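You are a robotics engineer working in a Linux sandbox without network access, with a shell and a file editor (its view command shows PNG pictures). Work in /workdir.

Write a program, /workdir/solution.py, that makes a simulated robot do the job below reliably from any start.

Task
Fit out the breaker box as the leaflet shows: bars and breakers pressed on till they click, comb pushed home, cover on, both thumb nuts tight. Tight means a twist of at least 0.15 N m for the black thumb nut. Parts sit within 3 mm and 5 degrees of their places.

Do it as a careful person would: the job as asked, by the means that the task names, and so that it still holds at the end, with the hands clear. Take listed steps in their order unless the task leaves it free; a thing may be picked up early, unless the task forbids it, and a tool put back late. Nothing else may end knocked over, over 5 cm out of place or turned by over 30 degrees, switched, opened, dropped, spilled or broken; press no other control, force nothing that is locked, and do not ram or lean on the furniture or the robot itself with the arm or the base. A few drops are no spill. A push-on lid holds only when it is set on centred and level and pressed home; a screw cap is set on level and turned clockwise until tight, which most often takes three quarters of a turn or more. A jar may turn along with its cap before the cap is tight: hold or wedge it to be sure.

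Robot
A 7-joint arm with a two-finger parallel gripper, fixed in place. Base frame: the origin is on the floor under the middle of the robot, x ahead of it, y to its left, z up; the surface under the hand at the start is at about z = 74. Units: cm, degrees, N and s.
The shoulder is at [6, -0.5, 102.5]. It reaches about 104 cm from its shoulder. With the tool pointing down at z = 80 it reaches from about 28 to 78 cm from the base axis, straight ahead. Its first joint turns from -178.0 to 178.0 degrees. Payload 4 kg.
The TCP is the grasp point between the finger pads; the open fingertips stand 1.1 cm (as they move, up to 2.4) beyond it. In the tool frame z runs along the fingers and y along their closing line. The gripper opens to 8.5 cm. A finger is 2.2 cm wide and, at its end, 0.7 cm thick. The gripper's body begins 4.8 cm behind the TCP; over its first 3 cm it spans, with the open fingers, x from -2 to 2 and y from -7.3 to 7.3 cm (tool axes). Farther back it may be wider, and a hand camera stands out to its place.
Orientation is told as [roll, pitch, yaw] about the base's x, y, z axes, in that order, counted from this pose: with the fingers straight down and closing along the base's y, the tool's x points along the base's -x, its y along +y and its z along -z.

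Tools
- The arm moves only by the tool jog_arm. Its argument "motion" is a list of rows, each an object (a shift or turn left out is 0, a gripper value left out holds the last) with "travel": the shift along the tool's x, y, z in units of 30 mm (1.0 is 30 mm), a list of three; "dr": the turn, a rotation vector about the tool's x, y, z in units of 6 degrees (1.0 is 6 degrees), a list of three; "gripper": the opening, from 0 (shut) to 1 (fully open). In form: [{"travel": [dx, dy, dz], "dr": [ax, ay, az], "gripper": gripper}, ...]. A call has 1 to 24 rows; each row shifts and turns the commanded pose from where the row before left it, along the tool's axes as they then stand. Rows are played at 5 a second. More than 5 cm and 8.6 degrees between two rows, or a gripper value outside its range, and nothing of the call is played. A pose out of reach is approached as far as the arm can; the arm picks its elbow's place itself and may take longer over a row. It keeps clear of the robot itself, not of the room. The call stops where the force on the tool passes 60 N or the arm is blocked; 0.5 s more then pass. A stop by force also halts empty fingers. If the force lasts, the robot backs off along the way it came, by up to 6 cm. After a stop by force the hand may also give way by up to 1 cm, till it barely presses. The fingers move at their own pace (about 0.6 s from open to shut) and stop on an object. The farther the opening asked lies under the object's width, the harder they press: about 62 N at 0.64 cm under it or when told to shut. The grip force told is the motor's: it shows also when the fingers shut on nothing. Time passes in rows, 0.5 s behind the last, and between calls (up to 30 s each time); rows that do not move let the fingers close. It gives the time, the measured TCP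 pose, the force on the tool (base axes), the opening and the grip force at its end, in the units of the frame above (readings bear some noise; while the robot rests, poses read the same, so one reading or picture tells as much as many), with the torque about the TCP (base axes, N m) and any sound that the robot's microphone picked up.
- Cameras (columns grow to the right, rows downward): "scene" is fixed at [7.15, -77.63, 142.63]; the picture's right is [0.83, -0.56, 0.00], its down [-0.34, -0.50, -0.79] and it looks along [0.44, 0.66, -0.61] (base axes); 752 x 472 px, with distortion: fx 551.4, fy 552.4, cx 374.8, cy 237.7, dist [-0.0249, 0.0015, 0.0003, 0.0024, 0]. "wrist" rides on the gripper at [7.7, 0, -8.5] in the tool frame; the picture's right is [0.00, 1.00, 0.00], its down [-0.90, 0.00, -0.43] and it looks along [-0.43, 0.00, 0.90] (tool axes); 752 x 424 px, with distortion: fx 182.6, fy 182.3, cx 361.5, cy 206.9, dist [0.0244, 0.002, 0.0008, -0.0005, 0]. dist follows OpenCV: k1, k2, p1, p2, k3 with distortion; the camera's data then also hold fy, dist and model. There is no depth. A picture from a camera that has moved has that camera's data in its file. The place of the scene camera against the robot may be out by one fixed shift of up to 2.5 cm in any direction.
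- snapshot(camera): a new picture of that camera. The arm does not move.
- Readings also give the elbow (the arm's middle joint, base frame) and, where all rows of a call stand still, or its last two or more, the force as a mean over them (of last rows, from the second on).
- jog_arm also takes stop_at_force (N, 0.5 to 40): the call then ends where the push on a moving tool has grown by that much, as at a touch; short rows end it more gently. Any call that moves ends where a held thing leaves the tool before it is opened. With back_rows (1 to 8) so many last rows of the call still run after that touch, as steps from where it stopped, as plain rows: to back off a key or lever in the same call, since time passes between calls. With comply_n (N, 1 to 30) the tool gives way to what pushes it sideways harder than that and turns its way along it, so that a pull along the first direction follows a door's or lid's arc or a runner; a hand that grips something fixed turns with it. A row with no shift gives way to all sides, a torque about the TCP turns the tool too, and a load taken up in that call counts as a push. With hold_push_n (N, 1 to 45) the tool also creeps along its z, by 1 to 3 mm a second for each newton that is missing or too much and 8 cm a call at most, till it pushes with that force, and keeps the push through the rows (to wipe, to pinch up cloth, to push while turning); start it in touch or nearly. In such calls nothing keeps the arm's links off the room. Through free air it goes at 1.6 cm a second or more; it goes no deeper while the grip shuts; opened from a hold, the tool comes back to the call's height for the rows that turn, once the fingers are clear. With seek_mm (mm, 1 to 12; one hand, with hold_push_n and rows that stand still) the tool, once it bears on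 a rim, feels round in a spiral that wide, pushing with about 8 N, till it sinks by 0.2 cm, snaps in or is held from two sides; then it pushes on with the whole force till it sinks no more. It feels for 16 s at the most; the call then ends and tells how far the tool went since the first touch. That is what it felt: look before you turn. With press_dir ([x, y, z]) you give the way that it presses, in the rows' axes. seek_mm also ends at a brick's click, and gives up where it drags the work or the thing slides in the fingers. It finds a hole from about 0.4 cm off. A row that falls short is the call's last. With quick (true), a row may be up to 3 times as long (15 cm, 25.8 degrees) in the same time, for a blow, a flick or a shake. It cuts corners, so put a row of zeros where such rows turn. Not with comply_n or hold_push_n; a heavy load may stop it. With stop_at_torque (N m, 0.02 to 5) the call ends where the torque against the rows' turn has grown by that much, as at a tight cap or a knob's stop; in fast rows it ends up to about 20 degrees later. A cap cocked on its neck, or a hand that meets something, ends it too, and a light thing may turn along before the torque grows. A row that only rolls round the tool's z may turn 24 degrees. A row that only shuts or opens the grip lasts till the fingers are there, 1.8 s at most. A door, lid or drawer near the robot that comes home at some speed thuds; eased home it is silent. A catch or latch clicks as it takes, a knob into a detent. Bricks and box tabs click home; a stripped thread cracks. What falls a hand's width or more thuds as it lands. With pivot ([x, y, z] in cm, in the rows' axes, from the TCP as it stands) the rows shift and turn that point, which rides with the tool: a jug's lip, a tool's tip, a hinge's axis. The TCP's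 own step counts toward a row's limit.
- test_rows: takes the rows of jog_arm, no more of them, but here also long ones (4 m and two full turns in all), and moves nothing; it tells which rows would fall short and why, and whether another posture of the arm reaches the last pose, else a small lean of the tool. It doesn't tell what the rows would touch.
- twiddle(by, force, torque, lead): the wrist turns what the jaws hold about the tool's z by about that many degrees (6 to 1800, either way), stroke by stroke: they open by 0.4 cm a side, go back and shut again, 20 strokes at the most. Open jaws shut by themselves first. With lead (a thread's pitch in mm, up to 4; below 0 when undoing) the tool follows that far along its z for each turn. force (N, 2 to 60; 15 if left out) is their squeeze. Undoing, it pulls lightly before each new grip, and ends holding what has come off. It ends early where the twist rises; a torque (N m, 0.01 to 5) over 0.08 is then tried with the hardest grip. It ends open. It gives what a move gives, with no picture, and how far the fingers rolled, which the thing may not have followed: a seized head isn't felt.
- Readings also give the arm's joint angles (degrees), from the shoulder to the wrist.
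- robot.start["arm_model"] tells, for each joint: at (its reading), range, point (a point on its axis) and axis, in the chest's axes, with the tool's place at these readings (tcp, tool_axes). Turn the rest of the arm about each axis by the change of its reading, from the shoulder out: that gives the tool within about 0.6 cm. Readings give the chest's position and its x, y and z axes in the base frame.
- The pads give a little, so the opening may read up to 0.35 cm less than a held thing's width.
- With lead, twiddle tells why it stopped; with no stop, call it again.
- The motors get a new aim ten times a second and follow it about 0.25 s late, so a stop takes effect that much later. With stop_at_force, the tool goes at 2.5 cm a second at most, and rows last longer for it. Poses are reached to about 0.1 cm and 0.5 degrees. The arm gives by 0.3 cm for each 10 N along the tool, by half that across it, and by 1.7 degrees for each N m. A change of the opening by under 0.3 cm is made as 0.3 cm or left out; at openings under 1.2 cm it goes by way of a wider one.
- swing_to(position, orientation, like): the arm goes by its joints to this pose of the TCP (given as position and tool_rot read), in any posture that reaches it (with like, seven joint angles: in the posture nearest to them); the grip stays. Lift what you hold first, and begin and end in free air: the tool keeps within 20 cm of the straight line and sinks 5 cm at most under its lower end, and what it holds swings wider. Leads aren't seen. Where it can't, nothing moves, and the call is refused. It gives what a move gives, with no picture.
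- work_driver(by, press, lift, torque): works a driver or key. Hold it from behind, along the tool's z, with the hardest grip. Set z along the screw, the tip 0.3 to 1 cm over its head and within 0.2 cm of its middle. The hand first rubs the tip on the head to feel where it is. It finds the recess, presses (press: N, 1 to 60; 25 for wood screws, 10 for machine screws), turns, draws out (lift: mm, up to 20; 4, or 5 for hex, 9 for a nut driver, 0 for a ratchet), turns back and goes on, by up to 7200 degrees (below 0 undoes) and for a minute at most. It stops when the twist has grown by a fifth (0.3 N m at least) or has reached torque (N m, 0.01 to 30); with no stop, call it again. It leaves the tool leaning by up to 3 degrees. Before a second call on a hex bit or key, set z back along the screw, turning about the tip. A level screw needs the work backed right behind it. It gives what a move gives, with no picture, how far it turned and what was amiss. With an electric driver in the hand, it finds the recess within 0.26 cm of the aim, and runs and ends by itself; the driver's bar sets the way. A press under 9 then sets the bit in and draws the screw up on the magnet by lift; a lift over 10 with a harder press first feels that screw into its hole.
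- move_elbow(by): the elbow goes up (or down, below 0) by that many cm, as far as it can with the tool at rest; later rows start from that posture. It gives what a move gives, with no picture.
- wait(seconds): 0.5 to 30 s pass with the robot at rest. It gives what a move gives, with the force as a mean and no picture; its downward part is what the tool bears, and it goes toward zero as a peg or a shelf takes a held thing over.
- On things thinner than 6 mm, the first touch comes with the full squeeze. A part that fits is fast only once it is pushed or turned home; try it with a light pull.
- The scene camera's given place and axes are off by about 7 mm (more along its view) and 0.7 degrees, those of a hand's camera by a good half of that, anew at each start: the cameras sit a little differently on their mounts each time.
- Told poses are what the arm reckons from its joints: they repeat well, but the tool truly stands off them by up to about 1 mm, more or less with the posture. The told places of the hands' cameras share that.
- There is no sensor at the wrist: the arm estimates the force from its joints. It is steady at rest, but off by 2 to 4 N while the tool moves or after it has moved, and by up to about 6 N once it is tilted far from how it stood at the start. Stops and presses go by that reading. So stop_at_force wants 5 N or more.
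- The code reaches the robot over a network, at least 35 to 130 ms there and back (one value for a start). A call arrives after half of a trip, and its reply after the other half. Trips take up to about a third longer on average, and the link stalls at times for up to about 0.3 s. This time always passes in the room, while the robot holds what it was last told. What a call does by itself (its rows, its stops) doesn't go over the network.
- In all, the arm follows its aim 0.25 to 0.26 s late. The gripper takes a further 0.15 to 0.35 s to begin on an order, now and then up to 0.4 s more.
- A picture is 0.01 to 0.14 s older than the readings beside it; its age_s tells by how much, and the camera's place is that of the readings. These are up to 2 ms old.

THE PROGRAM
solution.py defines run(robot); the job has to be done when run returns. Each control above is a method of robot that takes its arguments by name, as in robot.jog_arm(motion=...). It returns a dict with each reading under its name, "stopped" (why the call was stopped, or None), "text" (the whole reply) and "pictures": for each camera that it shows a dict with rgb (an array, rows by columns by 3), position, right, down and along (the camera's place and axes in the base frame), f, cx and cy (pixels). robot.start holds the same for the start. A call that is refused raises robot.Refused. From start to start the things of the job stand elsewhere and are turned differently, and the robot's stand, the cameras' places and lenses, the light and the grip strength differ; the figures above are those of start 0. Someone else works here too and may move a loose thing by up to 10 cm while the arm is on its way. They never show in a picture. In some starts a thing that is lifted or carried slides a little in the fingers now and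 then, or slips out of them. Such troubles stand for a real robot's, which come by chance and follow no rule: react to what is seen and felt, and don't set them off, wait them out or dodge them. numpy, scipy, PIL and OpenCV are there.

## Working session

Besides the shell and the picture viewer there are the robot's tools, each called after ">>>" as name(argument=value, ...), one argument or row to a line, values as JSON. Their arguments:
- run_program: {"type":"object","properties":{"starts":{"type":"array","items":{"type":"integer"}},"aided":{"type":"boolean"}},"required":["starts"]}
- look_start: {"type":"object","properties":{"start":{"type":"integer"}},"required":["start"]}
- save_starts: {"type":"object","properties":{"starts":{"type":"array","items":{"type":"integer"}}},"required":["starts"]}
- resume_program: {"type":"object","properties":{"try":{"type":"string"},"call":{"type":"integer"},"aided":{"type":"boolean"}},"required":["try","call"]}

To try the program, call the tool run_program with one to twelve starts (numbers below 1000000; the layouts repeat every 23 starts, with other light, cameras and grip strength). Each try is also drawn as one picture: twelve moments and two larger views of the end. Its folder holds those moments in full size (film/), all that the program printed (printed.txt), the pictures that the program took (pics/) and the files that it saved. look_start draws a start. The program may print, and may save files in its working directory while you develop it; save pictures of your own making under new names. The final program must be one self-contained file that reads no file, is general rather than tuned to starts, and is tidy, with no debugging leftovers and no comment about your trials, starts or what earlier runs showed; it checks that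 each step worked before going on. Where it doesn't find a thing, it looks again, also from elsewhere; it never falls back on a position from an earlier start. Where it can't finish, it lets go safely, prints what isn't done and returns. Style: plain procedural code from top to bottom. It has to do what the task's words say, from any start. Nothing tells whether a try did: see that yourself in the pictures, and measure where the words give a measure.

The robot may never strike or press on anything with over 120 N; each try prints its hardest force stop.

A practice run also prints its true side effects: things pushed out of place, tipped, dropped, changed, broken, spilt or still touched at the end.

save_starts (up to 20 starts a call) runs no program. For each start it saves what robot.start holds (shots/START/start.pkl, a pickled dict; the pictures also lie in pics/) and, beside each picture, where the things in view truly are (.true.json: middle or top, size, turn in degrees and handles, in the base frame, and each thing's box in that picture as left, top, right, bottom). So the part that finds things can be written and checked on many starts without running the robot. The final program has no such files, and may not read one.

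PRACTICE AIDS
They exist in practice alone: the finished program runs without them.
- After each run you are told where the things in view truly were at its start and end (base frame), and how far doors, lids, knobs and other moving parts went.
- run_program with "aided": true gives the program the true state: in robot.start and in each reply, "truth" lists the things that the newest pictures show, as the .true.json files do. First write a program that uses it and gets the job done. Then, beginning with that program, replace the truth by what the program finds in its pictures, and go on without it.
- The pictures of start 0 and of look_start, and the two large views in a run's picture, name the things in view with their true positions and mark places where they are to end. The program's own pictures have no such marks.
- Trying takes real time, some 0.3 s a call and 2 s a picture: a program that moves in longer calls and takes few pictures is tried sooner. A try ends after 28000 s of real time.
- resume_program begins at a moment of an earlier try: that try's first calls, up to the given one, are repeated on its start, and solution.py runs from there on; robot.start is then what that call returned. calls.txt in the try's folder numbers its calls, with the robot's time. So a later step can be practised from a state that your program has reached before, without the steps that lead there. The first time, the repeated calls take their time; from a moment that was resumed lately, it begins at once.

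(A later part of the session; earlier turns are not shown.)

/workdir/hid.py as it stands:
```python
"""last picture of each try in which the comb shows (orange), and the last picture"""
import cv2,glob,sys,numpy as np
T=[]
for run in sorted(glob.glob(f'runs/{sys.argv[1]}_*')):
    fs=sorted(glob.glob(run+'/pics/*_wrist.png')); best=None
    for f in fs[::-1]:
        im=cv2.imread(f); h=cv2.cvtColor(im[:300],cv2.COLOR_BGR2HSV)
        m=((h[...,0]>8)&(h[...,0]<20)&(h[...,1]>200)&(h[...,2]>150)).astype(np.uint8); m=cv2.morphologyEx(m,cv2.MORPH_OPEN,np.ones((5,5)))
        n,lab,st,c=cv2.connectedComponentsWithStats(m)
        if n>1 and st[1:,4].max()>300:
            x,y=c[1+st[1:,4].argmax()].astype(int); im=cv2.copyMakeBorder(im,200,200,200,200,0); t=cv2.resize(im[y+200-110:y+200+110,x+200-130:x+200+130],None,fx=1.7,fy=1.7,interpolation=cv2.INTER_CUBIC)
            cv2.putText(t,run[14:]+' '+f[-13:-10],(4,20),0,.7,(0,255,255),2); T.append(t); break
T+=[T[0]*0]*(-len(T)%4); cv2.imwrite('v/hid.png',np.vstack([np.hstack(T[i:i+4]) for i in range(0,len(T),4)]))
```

View /workdir/v/h181.png

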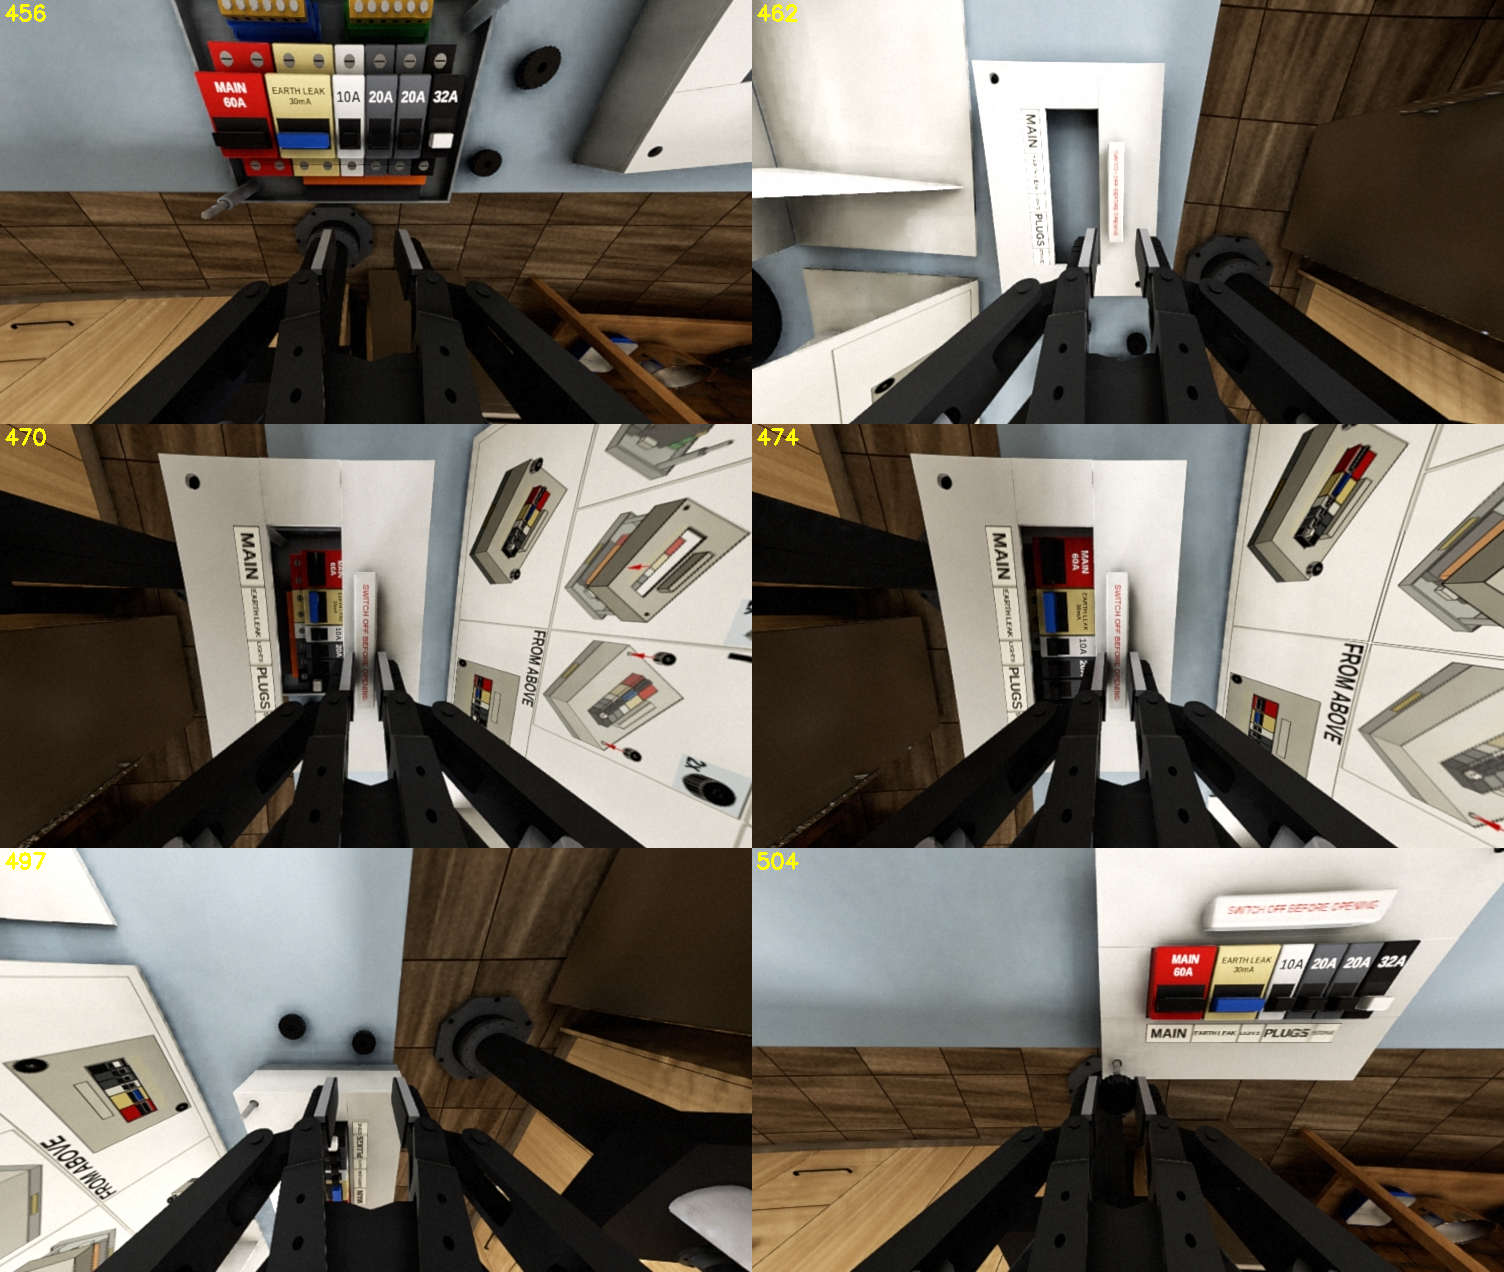

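>>> run_program(
  starts=[190,191,192,193,194,195,196,197,198,199,200,201],
)

```text
start 190: the program ran to its end; ended at 1139 s after 481 calls; force stops 0; side effects: none; picture: runs/047_start190/film.png
truly, at the start (base frame, cm): breaker box base middle [56.8, 0.0, 77.8], turned -87.0 degrees; orange comb busbar middle [62.7, 33.4, 74.8], turned -85.0 degrees; breaker box cover middle [58.5, -30.0, 76.7], turned -90.0 degrees; red main switch middle [62.9, 17.9, 77.5], turned -100.0 degrees; earth leakage unit middle [62.5, 23.9, 77.5], turned -89.0 degrees; white breaker middle [49.2, 29.7, 77.5], turned -87.0 degrees; grey breaker middle [51.1, 18.4, 77.5], turned -80.0 degrees; grey breaker middle [53.6, 36.3, 77.5], turned -102.0 degrees; black breaker middle [52.0, 22.5, 77.5], turned -90.0 degrees; blue neutral bar middle [45.9, 24.4, 74.7], turned -91.0 degrees; green earth bar middle [49.5, 43.2, 74.7], turned 30.0 degrees; black thumb nut middle [44.9, -7.2, 74.7], turned -18.0 degrees; black thumb nut middle [47.0, -20.7, 74.7], turned 28.0 degrees; leaflet middle [77.6, -44.0, 87.3], turned 90.0 degrees
truly, at the end (base frame, cm): breaker box base middle [56.8, 0.0, 77.8], turned -87.0 degrees; breaker box cover middle [56.7, 0.1, 78.5], turned -87.0 degrees; red main switch middle [56.5, 5.5, 78.3], turned -87.0 degrees; earth leakage unit middle [56.7, 1.8, 78.3], turned -87.0 degrees; white breaker middle [56.8, -0.9, 78.3], turned -87.0 degrees; grey breaker middle [56.9, -2.8, 78.3], turned -87.0 degrees; grey breaker middle [57.0, -4.6, 78.3], turned -87.0 degrees; black breaker middle [57.1, -6.5, 78.3], turned -87.0 degrees; black thumb nut middle [63.7, -9.3, 80.5], turned -104.0 degrees; black thumb nut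 middle [49.8, 9.3, 80.5], turned -65.0 degrees; leaflet middle [78.1, 0.4, 87.3], turned -89.0 degrees

start 191: the program ran to its end; ended at 1303 s after 548 calls; force stops 0; side effects: none; picture: runs/047_start191/film.png
truly, at the start (base frame, cm): breaker box base middle [60.5, 0.9, 77.8], turned 81.0 degrees; orange comb busbar middle [67.7, 34.4, 74.8], turned -97.0 degrees; breaker box cover middle [63.5, -30.0, 76.7], turned -90.0 degrees; red main switch middle [68.4, 18.1, 77.5], turned -87.0 degrees; earth leakage unit middle [68.5, 25.0, 77.5], turned -90.0 degrees; white breaker middle [55.0, 28.3, 77.5], turned -83.0 degrees; grey breaker middle [57.1, 18.1, 77.5], turned -75.0 degrees; grey breaker middle [59.3, 33.9, 77.5], turned -71.0 degrees; black breaker middle [55.8, 23.7, 77.5], turned -81.0 degrees; blue neutral bar middle [62.0, 50.6, 74.7], turned 114.0 degrees; green earth bar middle [61.0, 41.3, 74.7], turned 167.0 degrees; black thumb nut middle [51.2, -14.8, 74.7], turned -114.0 degrees; black thumb nut middle [68.2, -15.6, 74.7], turned -85.0 degrees
truly, at the end (base frame, cm): breaker box base middle [60.5, 0.9, 77.8], turned 81.0 degrees; breaker box cover middle [60.5, 1.0, 78.5], turned 81.0 degrees; red main switch middle [59.6, -4.6, 78.3], turned 81.0 degrees; earth leakage unit middle [60.2, -0.9, 78.3], turned 81.0 degrees; white breaker middle [60.6, 1.8, 78.3], turned 81.0 degrees; grey breaker middle [61.2, 5.5, 78.3], turned 81.0 degrees; grey breaker middle [60.9, 3.7, 78.4], turned 81.0 degrees; black breaker middle [61.5, 7.3, 78.3], turned 81.0 degrees; black thumb nut middle [65.3, -9.7, 80.5], turned 156.0 degrees; black thumb nut middle [55.7, 11.5, 80.5], turned 172.0 degrees; leaflet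 middle [82.4, 1.0, 87.3], turned -90.0 degrees; leaflet middle [82.6, -44.0, 87.3], turned 90.0 degrees
Trying again: it slipped out of the fingers
Trying again: it slipped out of the fingers

start 192: the program ran to its end; ended at 1124 s after 475 calls; force stops 0; side effects: none; picture: runs/047_start192/film.png
truly, at the start (base frame, cm): breaker box base middle [68.5, 1.0, 77.8], turned -90.0 degrees; orange comb busbar middle [61.8, 49.6, 74.8], turned -93.0 degrees; breaker box cover middle [66.3, -33.8, 76.7], turned -95.0 degrees; red main switch middle [71.9, 18.0, 77.5], turned -95.0 degrees; earth leakage unit middle [71.8, 26.5, 77.5], turned -95.0 degrees; white breaker middle [60.4, 26.8, 77.5], turned -102.0 degrees; grey breaker middle [59.5, 18.0, 77.5], turned -82.0 degrees; grey breaker middle [60.7, 36.1, 77.5], turned -76.0 degrees; black breaker middle [59.9, 22.2, 77.5], turned -93.0 degrees; blue neutral bar middle [56.0, 46.5, 74.7], turned -122.0 degrees; green earth bar middle [69.7, 40.1, 74.7], turned -10.0 degrees; black thumb nut middle [56.8, 10.3, 74.7], turned 165.0 degrees; black thumb nut middle [71.3, -15.5, 74.7], turned 109.0 degrees
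truly, at the end (base frame, cm): breaker box base middle [68.5, 1.0, 77.8], turned -90.0 degrees; breaker box cover middle [68.5, 1.0, 78.5], turned -90.0 degrees; red main switch middle [68.5, 6.6, 78.3], turned -90.0 degrees; earth leakage unit middle [68.5, 2.9, 78.3], turned -90.0 degrees; white breaker middle [68.5, 0.1, 78.3], turned -90.0 degrees; grey breaker middle [68.5, -3.6, 78.3], turned -90.0 degrees; grey breaker middle [68.5, -1.8, 78.3], turned -90.0 degrees; black breaker middle [68.5, -5.5, 78.3], turned -90.0 degrees; black thumb nut middle [74.9, -8.7, 80.5], turned -131.0 degrees; black thumb nut middle [62.1, 10.7, 80.5], turned 8.0 degrees; leaflet middle [88.8, 1.4, 87.3], turned -90.0 degrees

start 193: the program ran to its end; ended at 1129 s after 483 calls; force stops 0; side effects: none; picture: runs/047_start193/film.png
truly, at the start (base frame, cm): breaker box base middle [63.5, -9.0, 77.8], turned -90.0 degrees; orange comb busbar middle [66.3, 34.0, 74.8], turned 127.0 degrees; breaker box cover middle [61.3, -39.9, 76.7], turned -95.0 degrees; red main switch middle [66.9, 9.2, 77.5], turned -87.0 degrees; earth leakage unit middle [67.4, 14.6, 77.5], turned -91.0 degrees; white breaker middle [54.3, 16.9, 77.5], turned -95.0 degrees; grey breaker middle [57.1, 8.2, 77.5], turned -104.0 degrees; grey breaker middle [55.6, 25.1, 77.5], turned -94.0 degrees; black breaker middle [57.0, 12.5, 77.5], turned -90.0 degrees; blue neutral bar middle [61.9, 45.2, 74.7], turned -178.0 degrees; green earth bar middle [55.1, 31.8, 74.7], turned -148.0 degrees; black thumb nut middle [50.9, 1.4, 74.7], turned 103.0 degrees; black thumb nut middle [52.9, -23.7, 74.7], turned 86.0 degrees
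truly, at the end (base frame, cm): breaker box base middle [63.5, -9.0, 77.8], turned -90.0 degrees; breaker box cover middle [63.5, -9.1, 78.5], turned -90.0 degrees; red main switch middle [63.5, -3.5, 78.3], turned -90.0 degrees; earth leakage unit middle [63.5, -7.2, 78.3], turned -90.0 degrees; white breaker middle [63.5, -9.9, 78.3], turned -90.0 degrees; grey breaker middle [63.5, -13.6, 78.3], turned -90.0 degrees; grey breaker middle [63.5, -11.8, 78.3], turned -90.0 degrees; black breaker middle [63.5, -15.5, 78.3], turned -90.0 degrees; black thumb nut middle [69.9, -18.7, 80.5], turned 15.0 degrees; black thumb nut middle [57.1, 0.7, 80.5], turned -5.0 degrees; leaflet middle [83.4, -10.3, 87.3], turned -90.0 degrees
Trying again: the fingers missed the blue bar

start 194: the program ran to its end; ended at 1218 s after 510 calls; force stops 0; side effects: none; picture: runs/047_start194/film.png
truly, at the start (base frame, cm): breaker box base middle [58.5, -14.0, 77.8], turned -90.0 degrees; orange comb busbar middle [62.0, 23.9, 74.8], turned -90.0 degrees; breaker box cover middle [55.3, -47.0, 76.7], turned -78.0 degrees; red main switch middle [62.5, 0.9, 77.5], turned -99.0 degrees; earth leakage unit middle [61.3, 11.4, 75.8], turned -124.0 degrees; white breaker middle [50.8, 14.1, 77.5], turned -89.0 degrees; grey breaker middle [52.2, 1.8, 77.5], turned -88.0 degrees; grey breaker middle [52.3, 18.3, 77.5], turned -94.0 degrees; black breaker middle [49.2, 10.3, 77.5], turned -86.0 degrees; blue neutral bar middle [49.1, 23.5, 74.7], turned 37.0 degrees; green earth bar middle [55.0, 31.1, 74.7], turned 44.0 degrees; black thumb nut middle [45.9, -19.6, 74.7], turned -61.0 degrees; black thumb nut middle [46.8, -15.0, 74.7], turned -172.0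 degrees
truly, at the end (base frame, cm): breaker box base middle [58.5, -14.0, 77.8], turned -90.0 degrees; breaker box cover middle [58.5, -14.0, 78.5], turned -90.0 degrees; red main switch middle [58.5, -8.5, 78.3], turned -90.0 degrees; earth leakage unit middle [58.5, -12.2, 78.3], turned -90.0 degrees; white breaker middle [58.5, -14.9, 78.3], turned -90.0 degrees; grey breaker middle [58.5, -16.8, 78.3], turned -90.0 degrees; grey breaker middle [58.5, -18.6, 78.3], turned -90.0 degrees; black breaker middle [58.5, -20.5, 78.3], turned -90.0 degrees; black thumb nut middle [52.1, -4.3, 80.5], turned -152.0 degrees; black thumb nut middle [64.9, -23.7, 80.5], turned 65.0 degrees; leaflet middle [77.4, -14.0, 87.3], turned -90.0 degrees

start 195: the program ran to its end; ended at 1188 s after 496 calls; force stops 0; side effects: none; picture: runs/047_start195/film.png
truly, at the start (base frame, cm): breaker box base middle [68.3, 0.4, 77.8], turned -90.0 degrees; orange comb busbar middle [71.1, 40.5, 74.8], turned 96.0 degrees; breaker box cover middle [68.5, -30.0, 76.7], turned -90.0 degrees; red main switch middle [72.5, 17.1, 75.8], turned -130.0 degrees; earth leakage unit middle [71.6, 28.1, 75.8], turned 134.0 degrees; white breaker middle [61.8, 27.3, 77.5], turned -80.0 degrees; grey breaker middle [61.8, 17.4, 77.5], turned -99.0 degrees; grey breaker middle [59.9, 34.9, 77.5], turned -100.0 degrees; black breaker middle [62.0, 22.5, 77.5], turned -90.0 degrees; blue neutral bar middle [58.6, 47.8, 74.7], turned 113.0 degrees; green earth bar middle [65.4, 44.3, 75.1], turned -83.0 degrees; black thumb nut middle [57.4, -24.2, 74.7], turned -2.0 degrees; black thumb nut middle [55.7, -4.2, 74.7], turned -167.0 degrees
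truly, at the end (base frame, cm): breaker box base middle [68.3, 0.4, 77.8], turned -90.0 degrees; breaker box cover middle [68.3, 0.4, 78.5], turned -90.0 degrees; red main switch middle [68.2, 6.0, 78.3], turned -90.0 degrees; earth leakage unit middle [68.3, 2.3, 78.3], turned -90.0 degrees; white breaker middle [68.3, -0.5, 78.3], turned -90.0 degrees; grey breaker middle [68.3, -2.4, 78.3], turned -90.0 degrees; grey breaker middle [68.3, -4.2, 78.3], turned -90.0 degrees; black breaker middle [68.3, -6.1, 78.3], turned -90.0 degrees; black thumb nut middle [61.8, 10.1, 80.5], turned -102.0 degrees; black thumb nut middle [74.7, -9.2, 80.5], turned 99.0 degrees; leaflet middle [88.7, 2.2, 87.3], turned -90.0 degrees

start 196: the program ran to its end; ended at 1169 s after 504 calls; force stops 0; side effects: none; picture: runs/047_start196/film.png
truly, at the start (base frame, cm): breaker box base middle [57.1, -0.2, 77.8], turned -90.0 degrees; orange comb busbar middle [52.5, 43.0, 74.8], turned 1.0 degrees; breaker box cover middle [55.5, -34.3, 76.7], turned -92.0 degrees; red main switch middle [62.0, 16.9, 77.5], turned -87.0 degrees; earth leakage unit middle [61.9, 24.5, 77.5], turned -88.0 degrees; white breaker middle [53.1, 29.4, 77.5], turned -85.0 degrees; grey breaker middle [51.4, 14.6, 77.5], turned -106.0 degrees; grey breaker middle [54.2, 34.7, 77.5], turned -86.0 degrees; black breaker middle [50.1, 20.0, 77.5], turned -83.0 degrees; blue neutral bar middle [53.6, 54.4, 74.7], turned -176.0 degrees; green earth bar middle [62.6, 47.4, 74.7], turned -73.0 degrees; black thumb nut middle [45.5, 4.3, 74.7], turned 53.0 degrees; black thumb nut middle [53.4, -18.6, 74.7], turned 69.0 degrees; leaflet middle [77.6, 46.0, 87.3], turned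 90.0 degrees
truly, at the end (base frame, cm): breaker box base middle [57.1, -0.2, 77.8], turned -90.0 degrees; breaker box cover middle [57.1, -0.1, 78.5], turned -90.0 degrees; red main switch middle [57.1, 5.3, 78.3], turned -90.0 degrees; earth leakage unit middle [57.1, 1.6, 78.3], turned -90.0 degrees; white breaker middle [57.1, -1.1, 78.3], turned -90.0 degrees; grey breaker middle [57.1, -4.8, 78.3], turned -90.0 degrees; grey breaker middle [57.1, -3.0, 78.3], turned -90.0 degrees; black breaker middle [57.1, -6.7, 78.3], turned -90.0 degrees; black thumb nut middle [63.5, -9.9, 80.5], turned -17.0 degrees; black thumb nut middle [50.7, 9.5, 80.5], turned -26.0 degrees; leaflet middle [78.6, 1.5, 87.3], turned -91.0 degrees
Trying again: the fingers missed the blue bar
Trying again: it slipped out of the fingers

start 197: the program ran to its end; ended at 1217 s after 511 calls; force stops 0; side effects: none; picture: runs/047_start197/film.png
truly, at the start (base frame, cm): breaker box base middle [63.5, -4.0, 77.8], turned -90.0 degrees; orange comb busbar middle [67.9, 42.7, 74.8], turned -113.0 degrees; breaker box cover middle [60.4, -36.3, 76.7], turned -87.0 degrees; red main switch middle [66.8, 10.9, 77.5], turned -92.0 degrees; earth leakage unit middle [67.7, 21.3, 75.8], turned -18.0 degrees; white breaker middle [55.2, 22.1, 77.5], turned -85.0 degrees; grey breaker middle [56.6, 11.9, 77.5], turned -70.0 degrees; grey breaker middle [62.7, 29.4, 77.5], turned -84.0 degrees; black breaker middle [57.1, 18.3, 77.5], turned -87.0 degrees; blue neutral bar middle [53.9, 27.0, 74.7], turned 174.0 degrees; green earth bar middle [53.0, 43.8, 74.7], turned 125.0 degrees; black thumb nut middle [68.0, -21.1, 74.7], turned -96.0 degrees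; black thumb nut middle [51.2, -3.5, 74.7], turned -52.0 degrees; leaflet middle [82.4, -4.0, 87.3], turned -90.0 degrees
truly, at the end (base frame, cm): breaker box base middle [63.5, -4.0, 77.8], turned -90.0 degrees; breaker box cover middle [63.5, -4.0, 78.5], turned -90.0 degrees; red main switch middle [63.5, 1.6, 78.3], turned -90.0 degrees; earth leakage unit middle [63.5, -2.1, 78.3], turned -90.0 degrees; white breaker middle [63.5, -4.9, 78.3], turned -90.0 degrees; grey breaker middle [63.5, -6.8, 78.3], turned -90.0 degrees; grey breaker middle [63.5, -8.6, 78.3], turned -90.0 degrees; black breaker middle [63.5, -10.5, 78.3], turned -90.0 degrees; black thumb nut middle [70.0, -13.7, 80.5], turned -177.0 degrees; black thumb nut middle [57.1, 5.7, 80.5], turned -144.0 degrees; leaflet middle [82.4, -4.0, 87.3], turned -90.0 degrees

start 198: the program ran to its end; ended at 1289 s after 532 calls; force stops 0; side effects: none; picture: runs/047_start198/film.png
truly, at the start (base frame, cm): breaker box base middle [68.5, -4.0, 77.8], turned -90.0 degrees; orange comb busbar middle [72.2, 30.1, 74.8], turned 84.0 degrees; breaker box cover middle [68.5, -35.0, 76.7], turned -90.0 degrees; red main switch middle [72.0, 15.1, 77.5], turned -97.0 degrees; earth leakage unit middle [68.6, 45.8, 75.8], turned 179.0 degrees; white breaker middle [64.0, 23.8, 77.5], turned -78.0 degrees; grey breaker middle [62.2, 13.5, 77.5], turned -94.0 degrees; grey breaker middle [62.0, 28.5, 77.5], turned -90.0 degrees; black breaker middle [61.0, 18.0, 77.5], turned -88.0 degrees; blue neutral bar middle [56.6, 5.0, 74.7], turned 37.0 degrees; green earth bar middle [65.7, 34.6, 74.7], turned -52.0 degrees; black thumb nut middle [56.8, -31.5, 74.7],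 turned -109.0 degrees; black thumb nut middle [56.3, -16.1, 74.7], turned -35.0 degrees
truly, at the end (base frame, cm): breaker box base middle [68.5, -4.0, 77.8], turned -90.0 degrees; breaker box cover middle [68.5, -3.9, 78.5], turned -90.0 degrees; red main switch middle [68.5, 1.6, 78.3], turned -90.0 degrees; earth leakage unit middle [68.5, -2.1, 78.3], turned -90.0 degrees; white breaker middle [68.5, -4.9, 78.3], turned -90.0 degrees; grey breaker middle [68.5, -8.6, 78.3], turned -90.0 degrees; grey breaker middle [68.5, -6.8, 78.3], turned -90.0 degrees; black breaker middle [68.5, -10.5, 78.3], turned -90.0 degrees; black thumb nut middle [74.9, -13.7, 80.5], turned 164.0 degrees; black thumb nut middle [62.1, 5.7, 80.5], turned -138.0 degrees; leaflet middle [88.0, -3.1, 87.3], turned -90.0 degrees
Trying again: it slipped out of the fingers

start 199: the program ran to its end; ended at 1223 s after 507 calls; force stops 0; side effects: none; picture: runs/047_start199/film.png
truly, at the start (base frame, cm): breaker box base middle [62.0, -8.5, 77.8], turned -88.0 degrees; orange comb busbar middle [59.8, 27.7, 74.8], turned -2.0 degrees; breaker box cover middle [60.8, -50.9, 76.7], turned -92.0 degrees; red main switch middle [68.2, 7.2, 77.5], turned -92.0 degrees; earth leakage unit middle [67.0, 15.9, 77.5], turned -79.0 degrees; white breaker middle [56.7, 16.9, 77.5], turned -88.0 degrees; grey breaker middle [58.4, 8.2, 77.5], turned -103.0 degrees; grey breaker middle [61.1, 22.4, 77.5], turned -88.0 degrees; black breaker middle [56.1, 12.8, 77.5], turned -93.0 degrees; blue neutral bar middle [57.4, 36.9, 74.7], turned 63.0 degrees; green earth bar middle [67.2, 40.5, 74.7], turned -3.0 degrees; black thumb nut middle [66.9, -26.2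, 74.7], turned -67.0 degrees; black thumb nut middle [50.4, -6.5, 74.7], turned 77.0 degrees
truly, at the end (base frame, cm): breaker box base middle [62.0, -8.5, 77.8], turned -88.0 degrees; breaker box cover middle [61.9, -8.4, 78.5], turned -88.0 degrees; red main switch middle [61.8, -3.0, 78.3], turned -88.0 degrees; earth leakage unit middle [61.9, -6.7, 78.3], turned -88.0 degrees; white breaker middle [62.0, -9.5, 78.3], turned -88.0 degrees; grey breaker middle [62.2, -13.1, 78.3], turned -88.0 degrees; grey breaker middle [62.1, -11.3, 78.3], turned -88.0 degrees; black breaker middle [62.3, -15.0, 78.3], turned -88.0 degrees; black thumb nut middle [55.2, 0.9, 80.5], turned -161.0 degrees; black thumb nut middle [68.8, -18.0, 80.5], turned 138.0 degrees; leaflet middle [82.4, -9.0, 87.3], turned -90.0 degrees
Trying again: it slipped out of the fingers
Trying again: it slipped out of the fingers

start 200: the program ran to its end; ended at 1209 s after 504 calls; force stops 0; side effects: none; picture: runs/047_start200/film.png
truly, at the start (base frame, cm): breaker box base middle [68.5, -9.0, 77.8], turned -90.0 degrees; orange comb busbar middle [71.9, 28.5, 74.8], turned 104.0 degrees; breaker box cover middle [66.3, -40.4, 76.7], turned -78.0 degrees; red main switch middle [71.6, 11.5, 77.5], turned -92.0 degrees; earth leakage unit middle [63.1, 36.0, 75.8], turned -149.0 degrees; white breaker middle [66.3, 19.2, 77.5], turned -89.0 degrees; grey breaker middle [67.4, 5.7, 77.5], turned -90.0 degrees; grey breaker middle [62.0, 23.5, 77.5], turned -90.0 degrees; black breaker middle [60.1, 9.8, 77.5], turned -96.0 degrees; blue neutral bar middle [67.6, 41.4, 74.7], turned 16.0 degrees; green earth bar middle [57.9, 17.4, 74.7], turned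 -97.0 degrees; black thumb nut middle [61.3, -24.4, 74.7], turned 116.0 degrees; black thumb nut middle [71.4, -23.5, 74.7], turned 124.0 degrees
truly, at the end (base frame, cm): breaker box base middle [67.7, -9.0, 77.8], turned -90.0 degrees; breaker box cover middle [67.7, -9.0, 78.5], turned -90.0 degrees; red main switch middle [67.7, -3.4, 78.3], turned -90.0 degrees; earth leakage unit middle [67.7, -7.1, 78.3], turned -90.0 degrees; white breaker middle [67.6, -9.9, 78.3], turned -90.0 degrees; grey breaker middle [67.6, -13.6, 78.3], turned -91.0 degrees; grey breaker middle [67.6, -11.7, 78.3], turned -90.0 degrees; black breaker middle [67.6, -15.4, 78.3], turned -90.0 degrees; black thumb nut middle [61.3, 0.8, 80.5], turned 31.0 degrees; black thumb nut middle [74.0, -18.7, 80.5], turned 39.0 degrees; leaflet middle [87.4, -9.0, 87.3], turned -90.0 degrees
Trying again: a thing has moved

start 201: the program ran to its end; ended at 1150 s after 495 calls; force stops 0; side effects: none; picture: runs/047_start201/film.png
truly, at the start (base frame, cm): breaker box base middle [58.2, -5.6, 77.8], turned -90.0 degrees; orange comb busbar middle [62.6, 35.8, 74.8], turned -105.0 degrees; breaker box cover middle [58.5, -35.0, 76.7], turned -90.0 degrees; red main switch middle [53.2, 45.6, 75.8], turned 84.0 degrees; earth leakage unit middle [60.9, 17.2, 75.8], turned 140.0 degrees; white breaker middle [51.8, 22.1, 77.5], turned -77.0 degrees; grey breaker middle [51.0, 12.0, 77.5], turned -73.0 degrees; grey breaker middle [53.6, 29.5, 77.5], turned -103.0 degrees; black breaker middle [50.5, 16.8, 77.5], turned -84.0 degrees; blue neutral bar middle [47.1, 35.9, 74.7], turned -100.0 degrees; green earth bar middle [52.7, 36.1, 75.1], turned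 -117.0 degrees; black thumb nut middle [46.7, -26.6, 74.7], turned -25.0 degrees; black thumb nut middle [47.3, -13.5, 74.7], turned 180.0 degrees; leaflet middle [77.4, -4.0, 87.3], turned -90.0 degrees
truly, at the end (base frame, cm): breaker box base middle [58.2, -5.5, 77.8], turned -90.0 degrees; breaker box cover middle [58.1, -5.5, 78.5], turned -90.0 degrees; red main switch middle [58.2, 0.0, 78.3], turned -90.0 degrees; earth leakage unit middle [58.2, -3.7, 78.3], turned -90.0 degrees; white breaker middle [58.2, -6.5, 78.3], turned -90.0 degrees; grey breaker middle [58.2, -10.2, 78.3], turned -90.0 degrees; grey breaker middle [58.2, -8.3, 78.3], turned -90.0 degrees; black breaker middle [58.2, -12.0, 78.3], turned -90.0 degrees; black thumb nut middle [51.8, 4.1, 80.5], turned -110.0 degrees; black thumb nut middle [64.6, -15.2, 80.5], turned 88.0 degrees; leaflet middle [77.4, -4.0, 87.3], turned -90.0 degrees
```

```bash
cd /workdir; export OMP_NUM_THREADS=1 OPENBLAS_NUM_THREADS=1; cmp solution.py final_046.py && echo same; for d in runs/047_*; do echo $d $(grep -c twiddle $d/calls.txt); done; cat runs/04[67]_*/printed.txt | sort | uniq -c; python hid.py 047; grep -n "#" solution.py | cut -c1-150 | head -70
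```

```text
same
runs/047_start190 9
runs/047_start191 9
runs/047_start192 9
runs/047_start193 9
runs/047_start194 9
runs/047_start195 9
runs/047_start196 9
runs/047_start197 9
runs/047_start198 9
runs/047_start199 9
runs/047_start200 9
runs/047_start201 9
      1 Trying again: a thing has moved
     21 Trying again: it slipped out of the fingers
      3 Trying again: the fingers missed the blue bar
      1 Trying again: the fingers missed the white breaker
12:TRAVEL_Z = TABLE_Z + 9.3                    # above everything that stands on the table
13:SAFE_DEPTH = 12                             # things are carried this far in from the table's edge
14:DOWN = np.diag([-1.0, 1.0, -1.0])           # the tool's axes at roll, pitch and yaw 0
15:CAMERA = np.array([7.7, 0.0, -8.5])         # the hand camera in the tool's frame
16:CELL = 0.3                                  # grid of the search for things
17:FINE_CELL = 0.15                            # the same for fallen things
18:ON_TABLE = (3, 3, 0.003, 0.01, 0.01, 15)    # how far a fit may shift and turn a resting thing
19:FALLEN = (3, 3, 2, 20, 20, 20)              # the same for one that lies on other things
20:FIRM_IN_HAND = (0.3, 0.1, 0.005, 0.2, 0.2, 0.3)     # the same, in the tool's axes, for a held thing
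21:LOOSE_IN_HAND = (0.5, 0.1, 0.5, 1, 5, 1)            # and for one that has slid in the fingers
23:# The leaflet's steps: each part with its place in the frame of the box's base.
33:world = {}                                  # the robot's last readings and all that is known; see start_up
44:# ---------------------------------------------------------------- poses
98:# ---------------------------------------------------------------- models
99:# A solid is a row x0, x1, y0, y1, z0, z1, paint, round. A part's x points right as seen from
100:# its front, its y to the back; its origin is the middle of its underside.
174:SOLIDS = dict(MODELS)                       # here the base grows by each part that is fitted to it
176:# The ways a thing can rest on the table, upright first.
180:# The ways a toppled comb lies, each with how it is rolled toward upright: the lean of the fingers, the point
181:# that they bear on, the edge that it rolls over and the angle.
185:UPSIDE_DOWN = frame(1.6 * Z, turn(Y, 180))  # turns the comb over, end for end
239:# ---------------------------------------------------------------- pictures and model fitting
388:    # Shadows blur the edges in hollow corners and those against the table.
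413:        # All edges first vote for one common shift of the picture.
506:# ---------------------------------------------------------------- finding things
547:    shaded = ('grey' in name or 'black' in name) and rotation[2, 2] > 0.9   # hardly stands out from its own shadow
688:# ---------------------------------------------------------------- finding fallen things
857:# ---------------------------------------------------------------- the arm
1047:# ---------------------------------------------------------------- looking
1185:# ---------------------------------------------------------------- planning grasps
1336:    places, room = [], (0.8, 4, 4) if name == 'comb' and len(rests) > 1 else 0.8      # a comb needs room to roll
1378:    # A light thing may be taken with the fingers askew: it turns to them as they shut.
1462:# ---------------------------------------------------------------- taking and setting down
1598:# ---------------------------------------------------------------- mounting
1700:    if off[1, 3] < -0.5:                    # its teeth miss their slots when it lies upside down
1877:# ---------------------------------------------------------------- the job
1887:        'mount': np.eye(4),                 # the hand camera's true pose against its told one
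1889:        'front': 36, 'foot': 84,            # the x of the table's edge and of the stands: wide bounds till measured
1890:        'middle stand': 0,                  # the y of the stand behind the base
1891:        'poses': {},                        # of the base and of the parts that are still loose
1892:        'lost': [],                         # the things to search for
1893:        'doubts': {},                       # how often each thing has failed to show where it should be
1894:        'missed': [],                       # the grasps that came to nothing
1895:        'blocked': [],                      # the places that turned out not to be free
1896:        'nuts': {},                         # where the nuts are on their studs
```

View /workdir/v/hid.png

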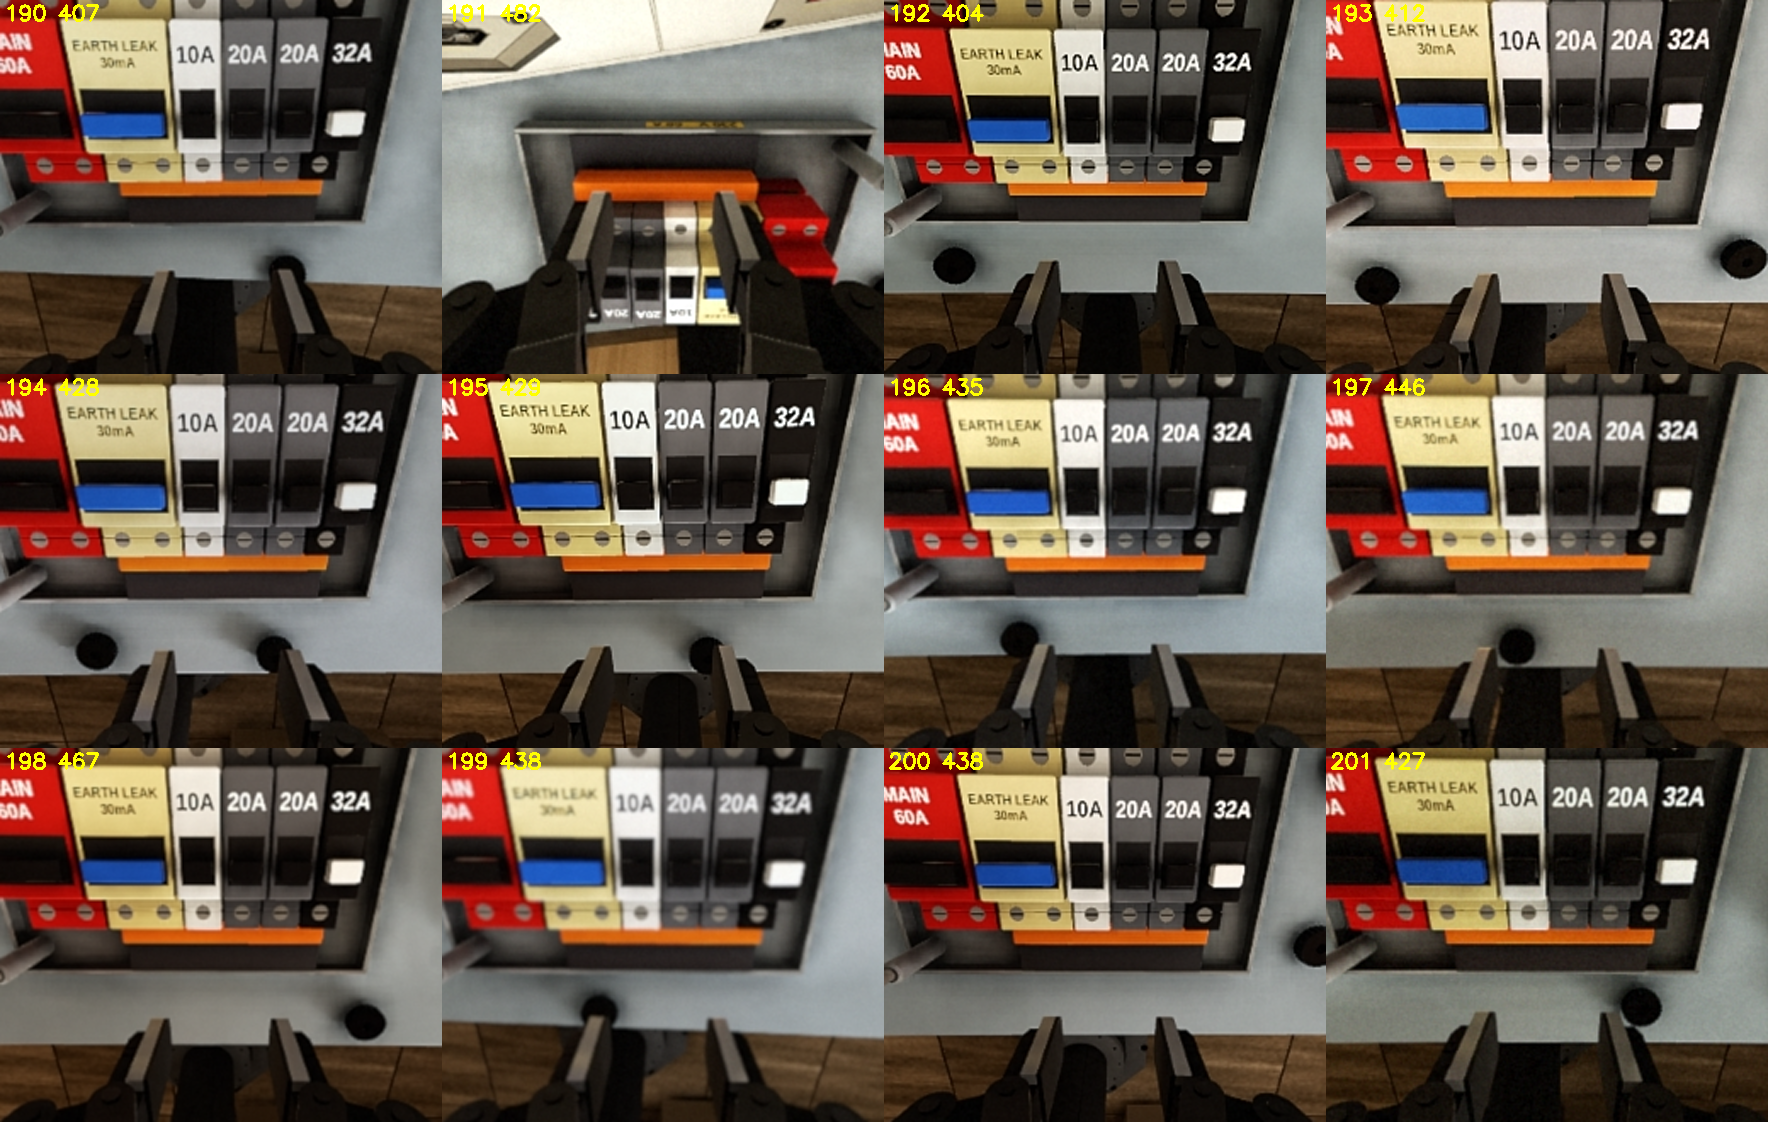

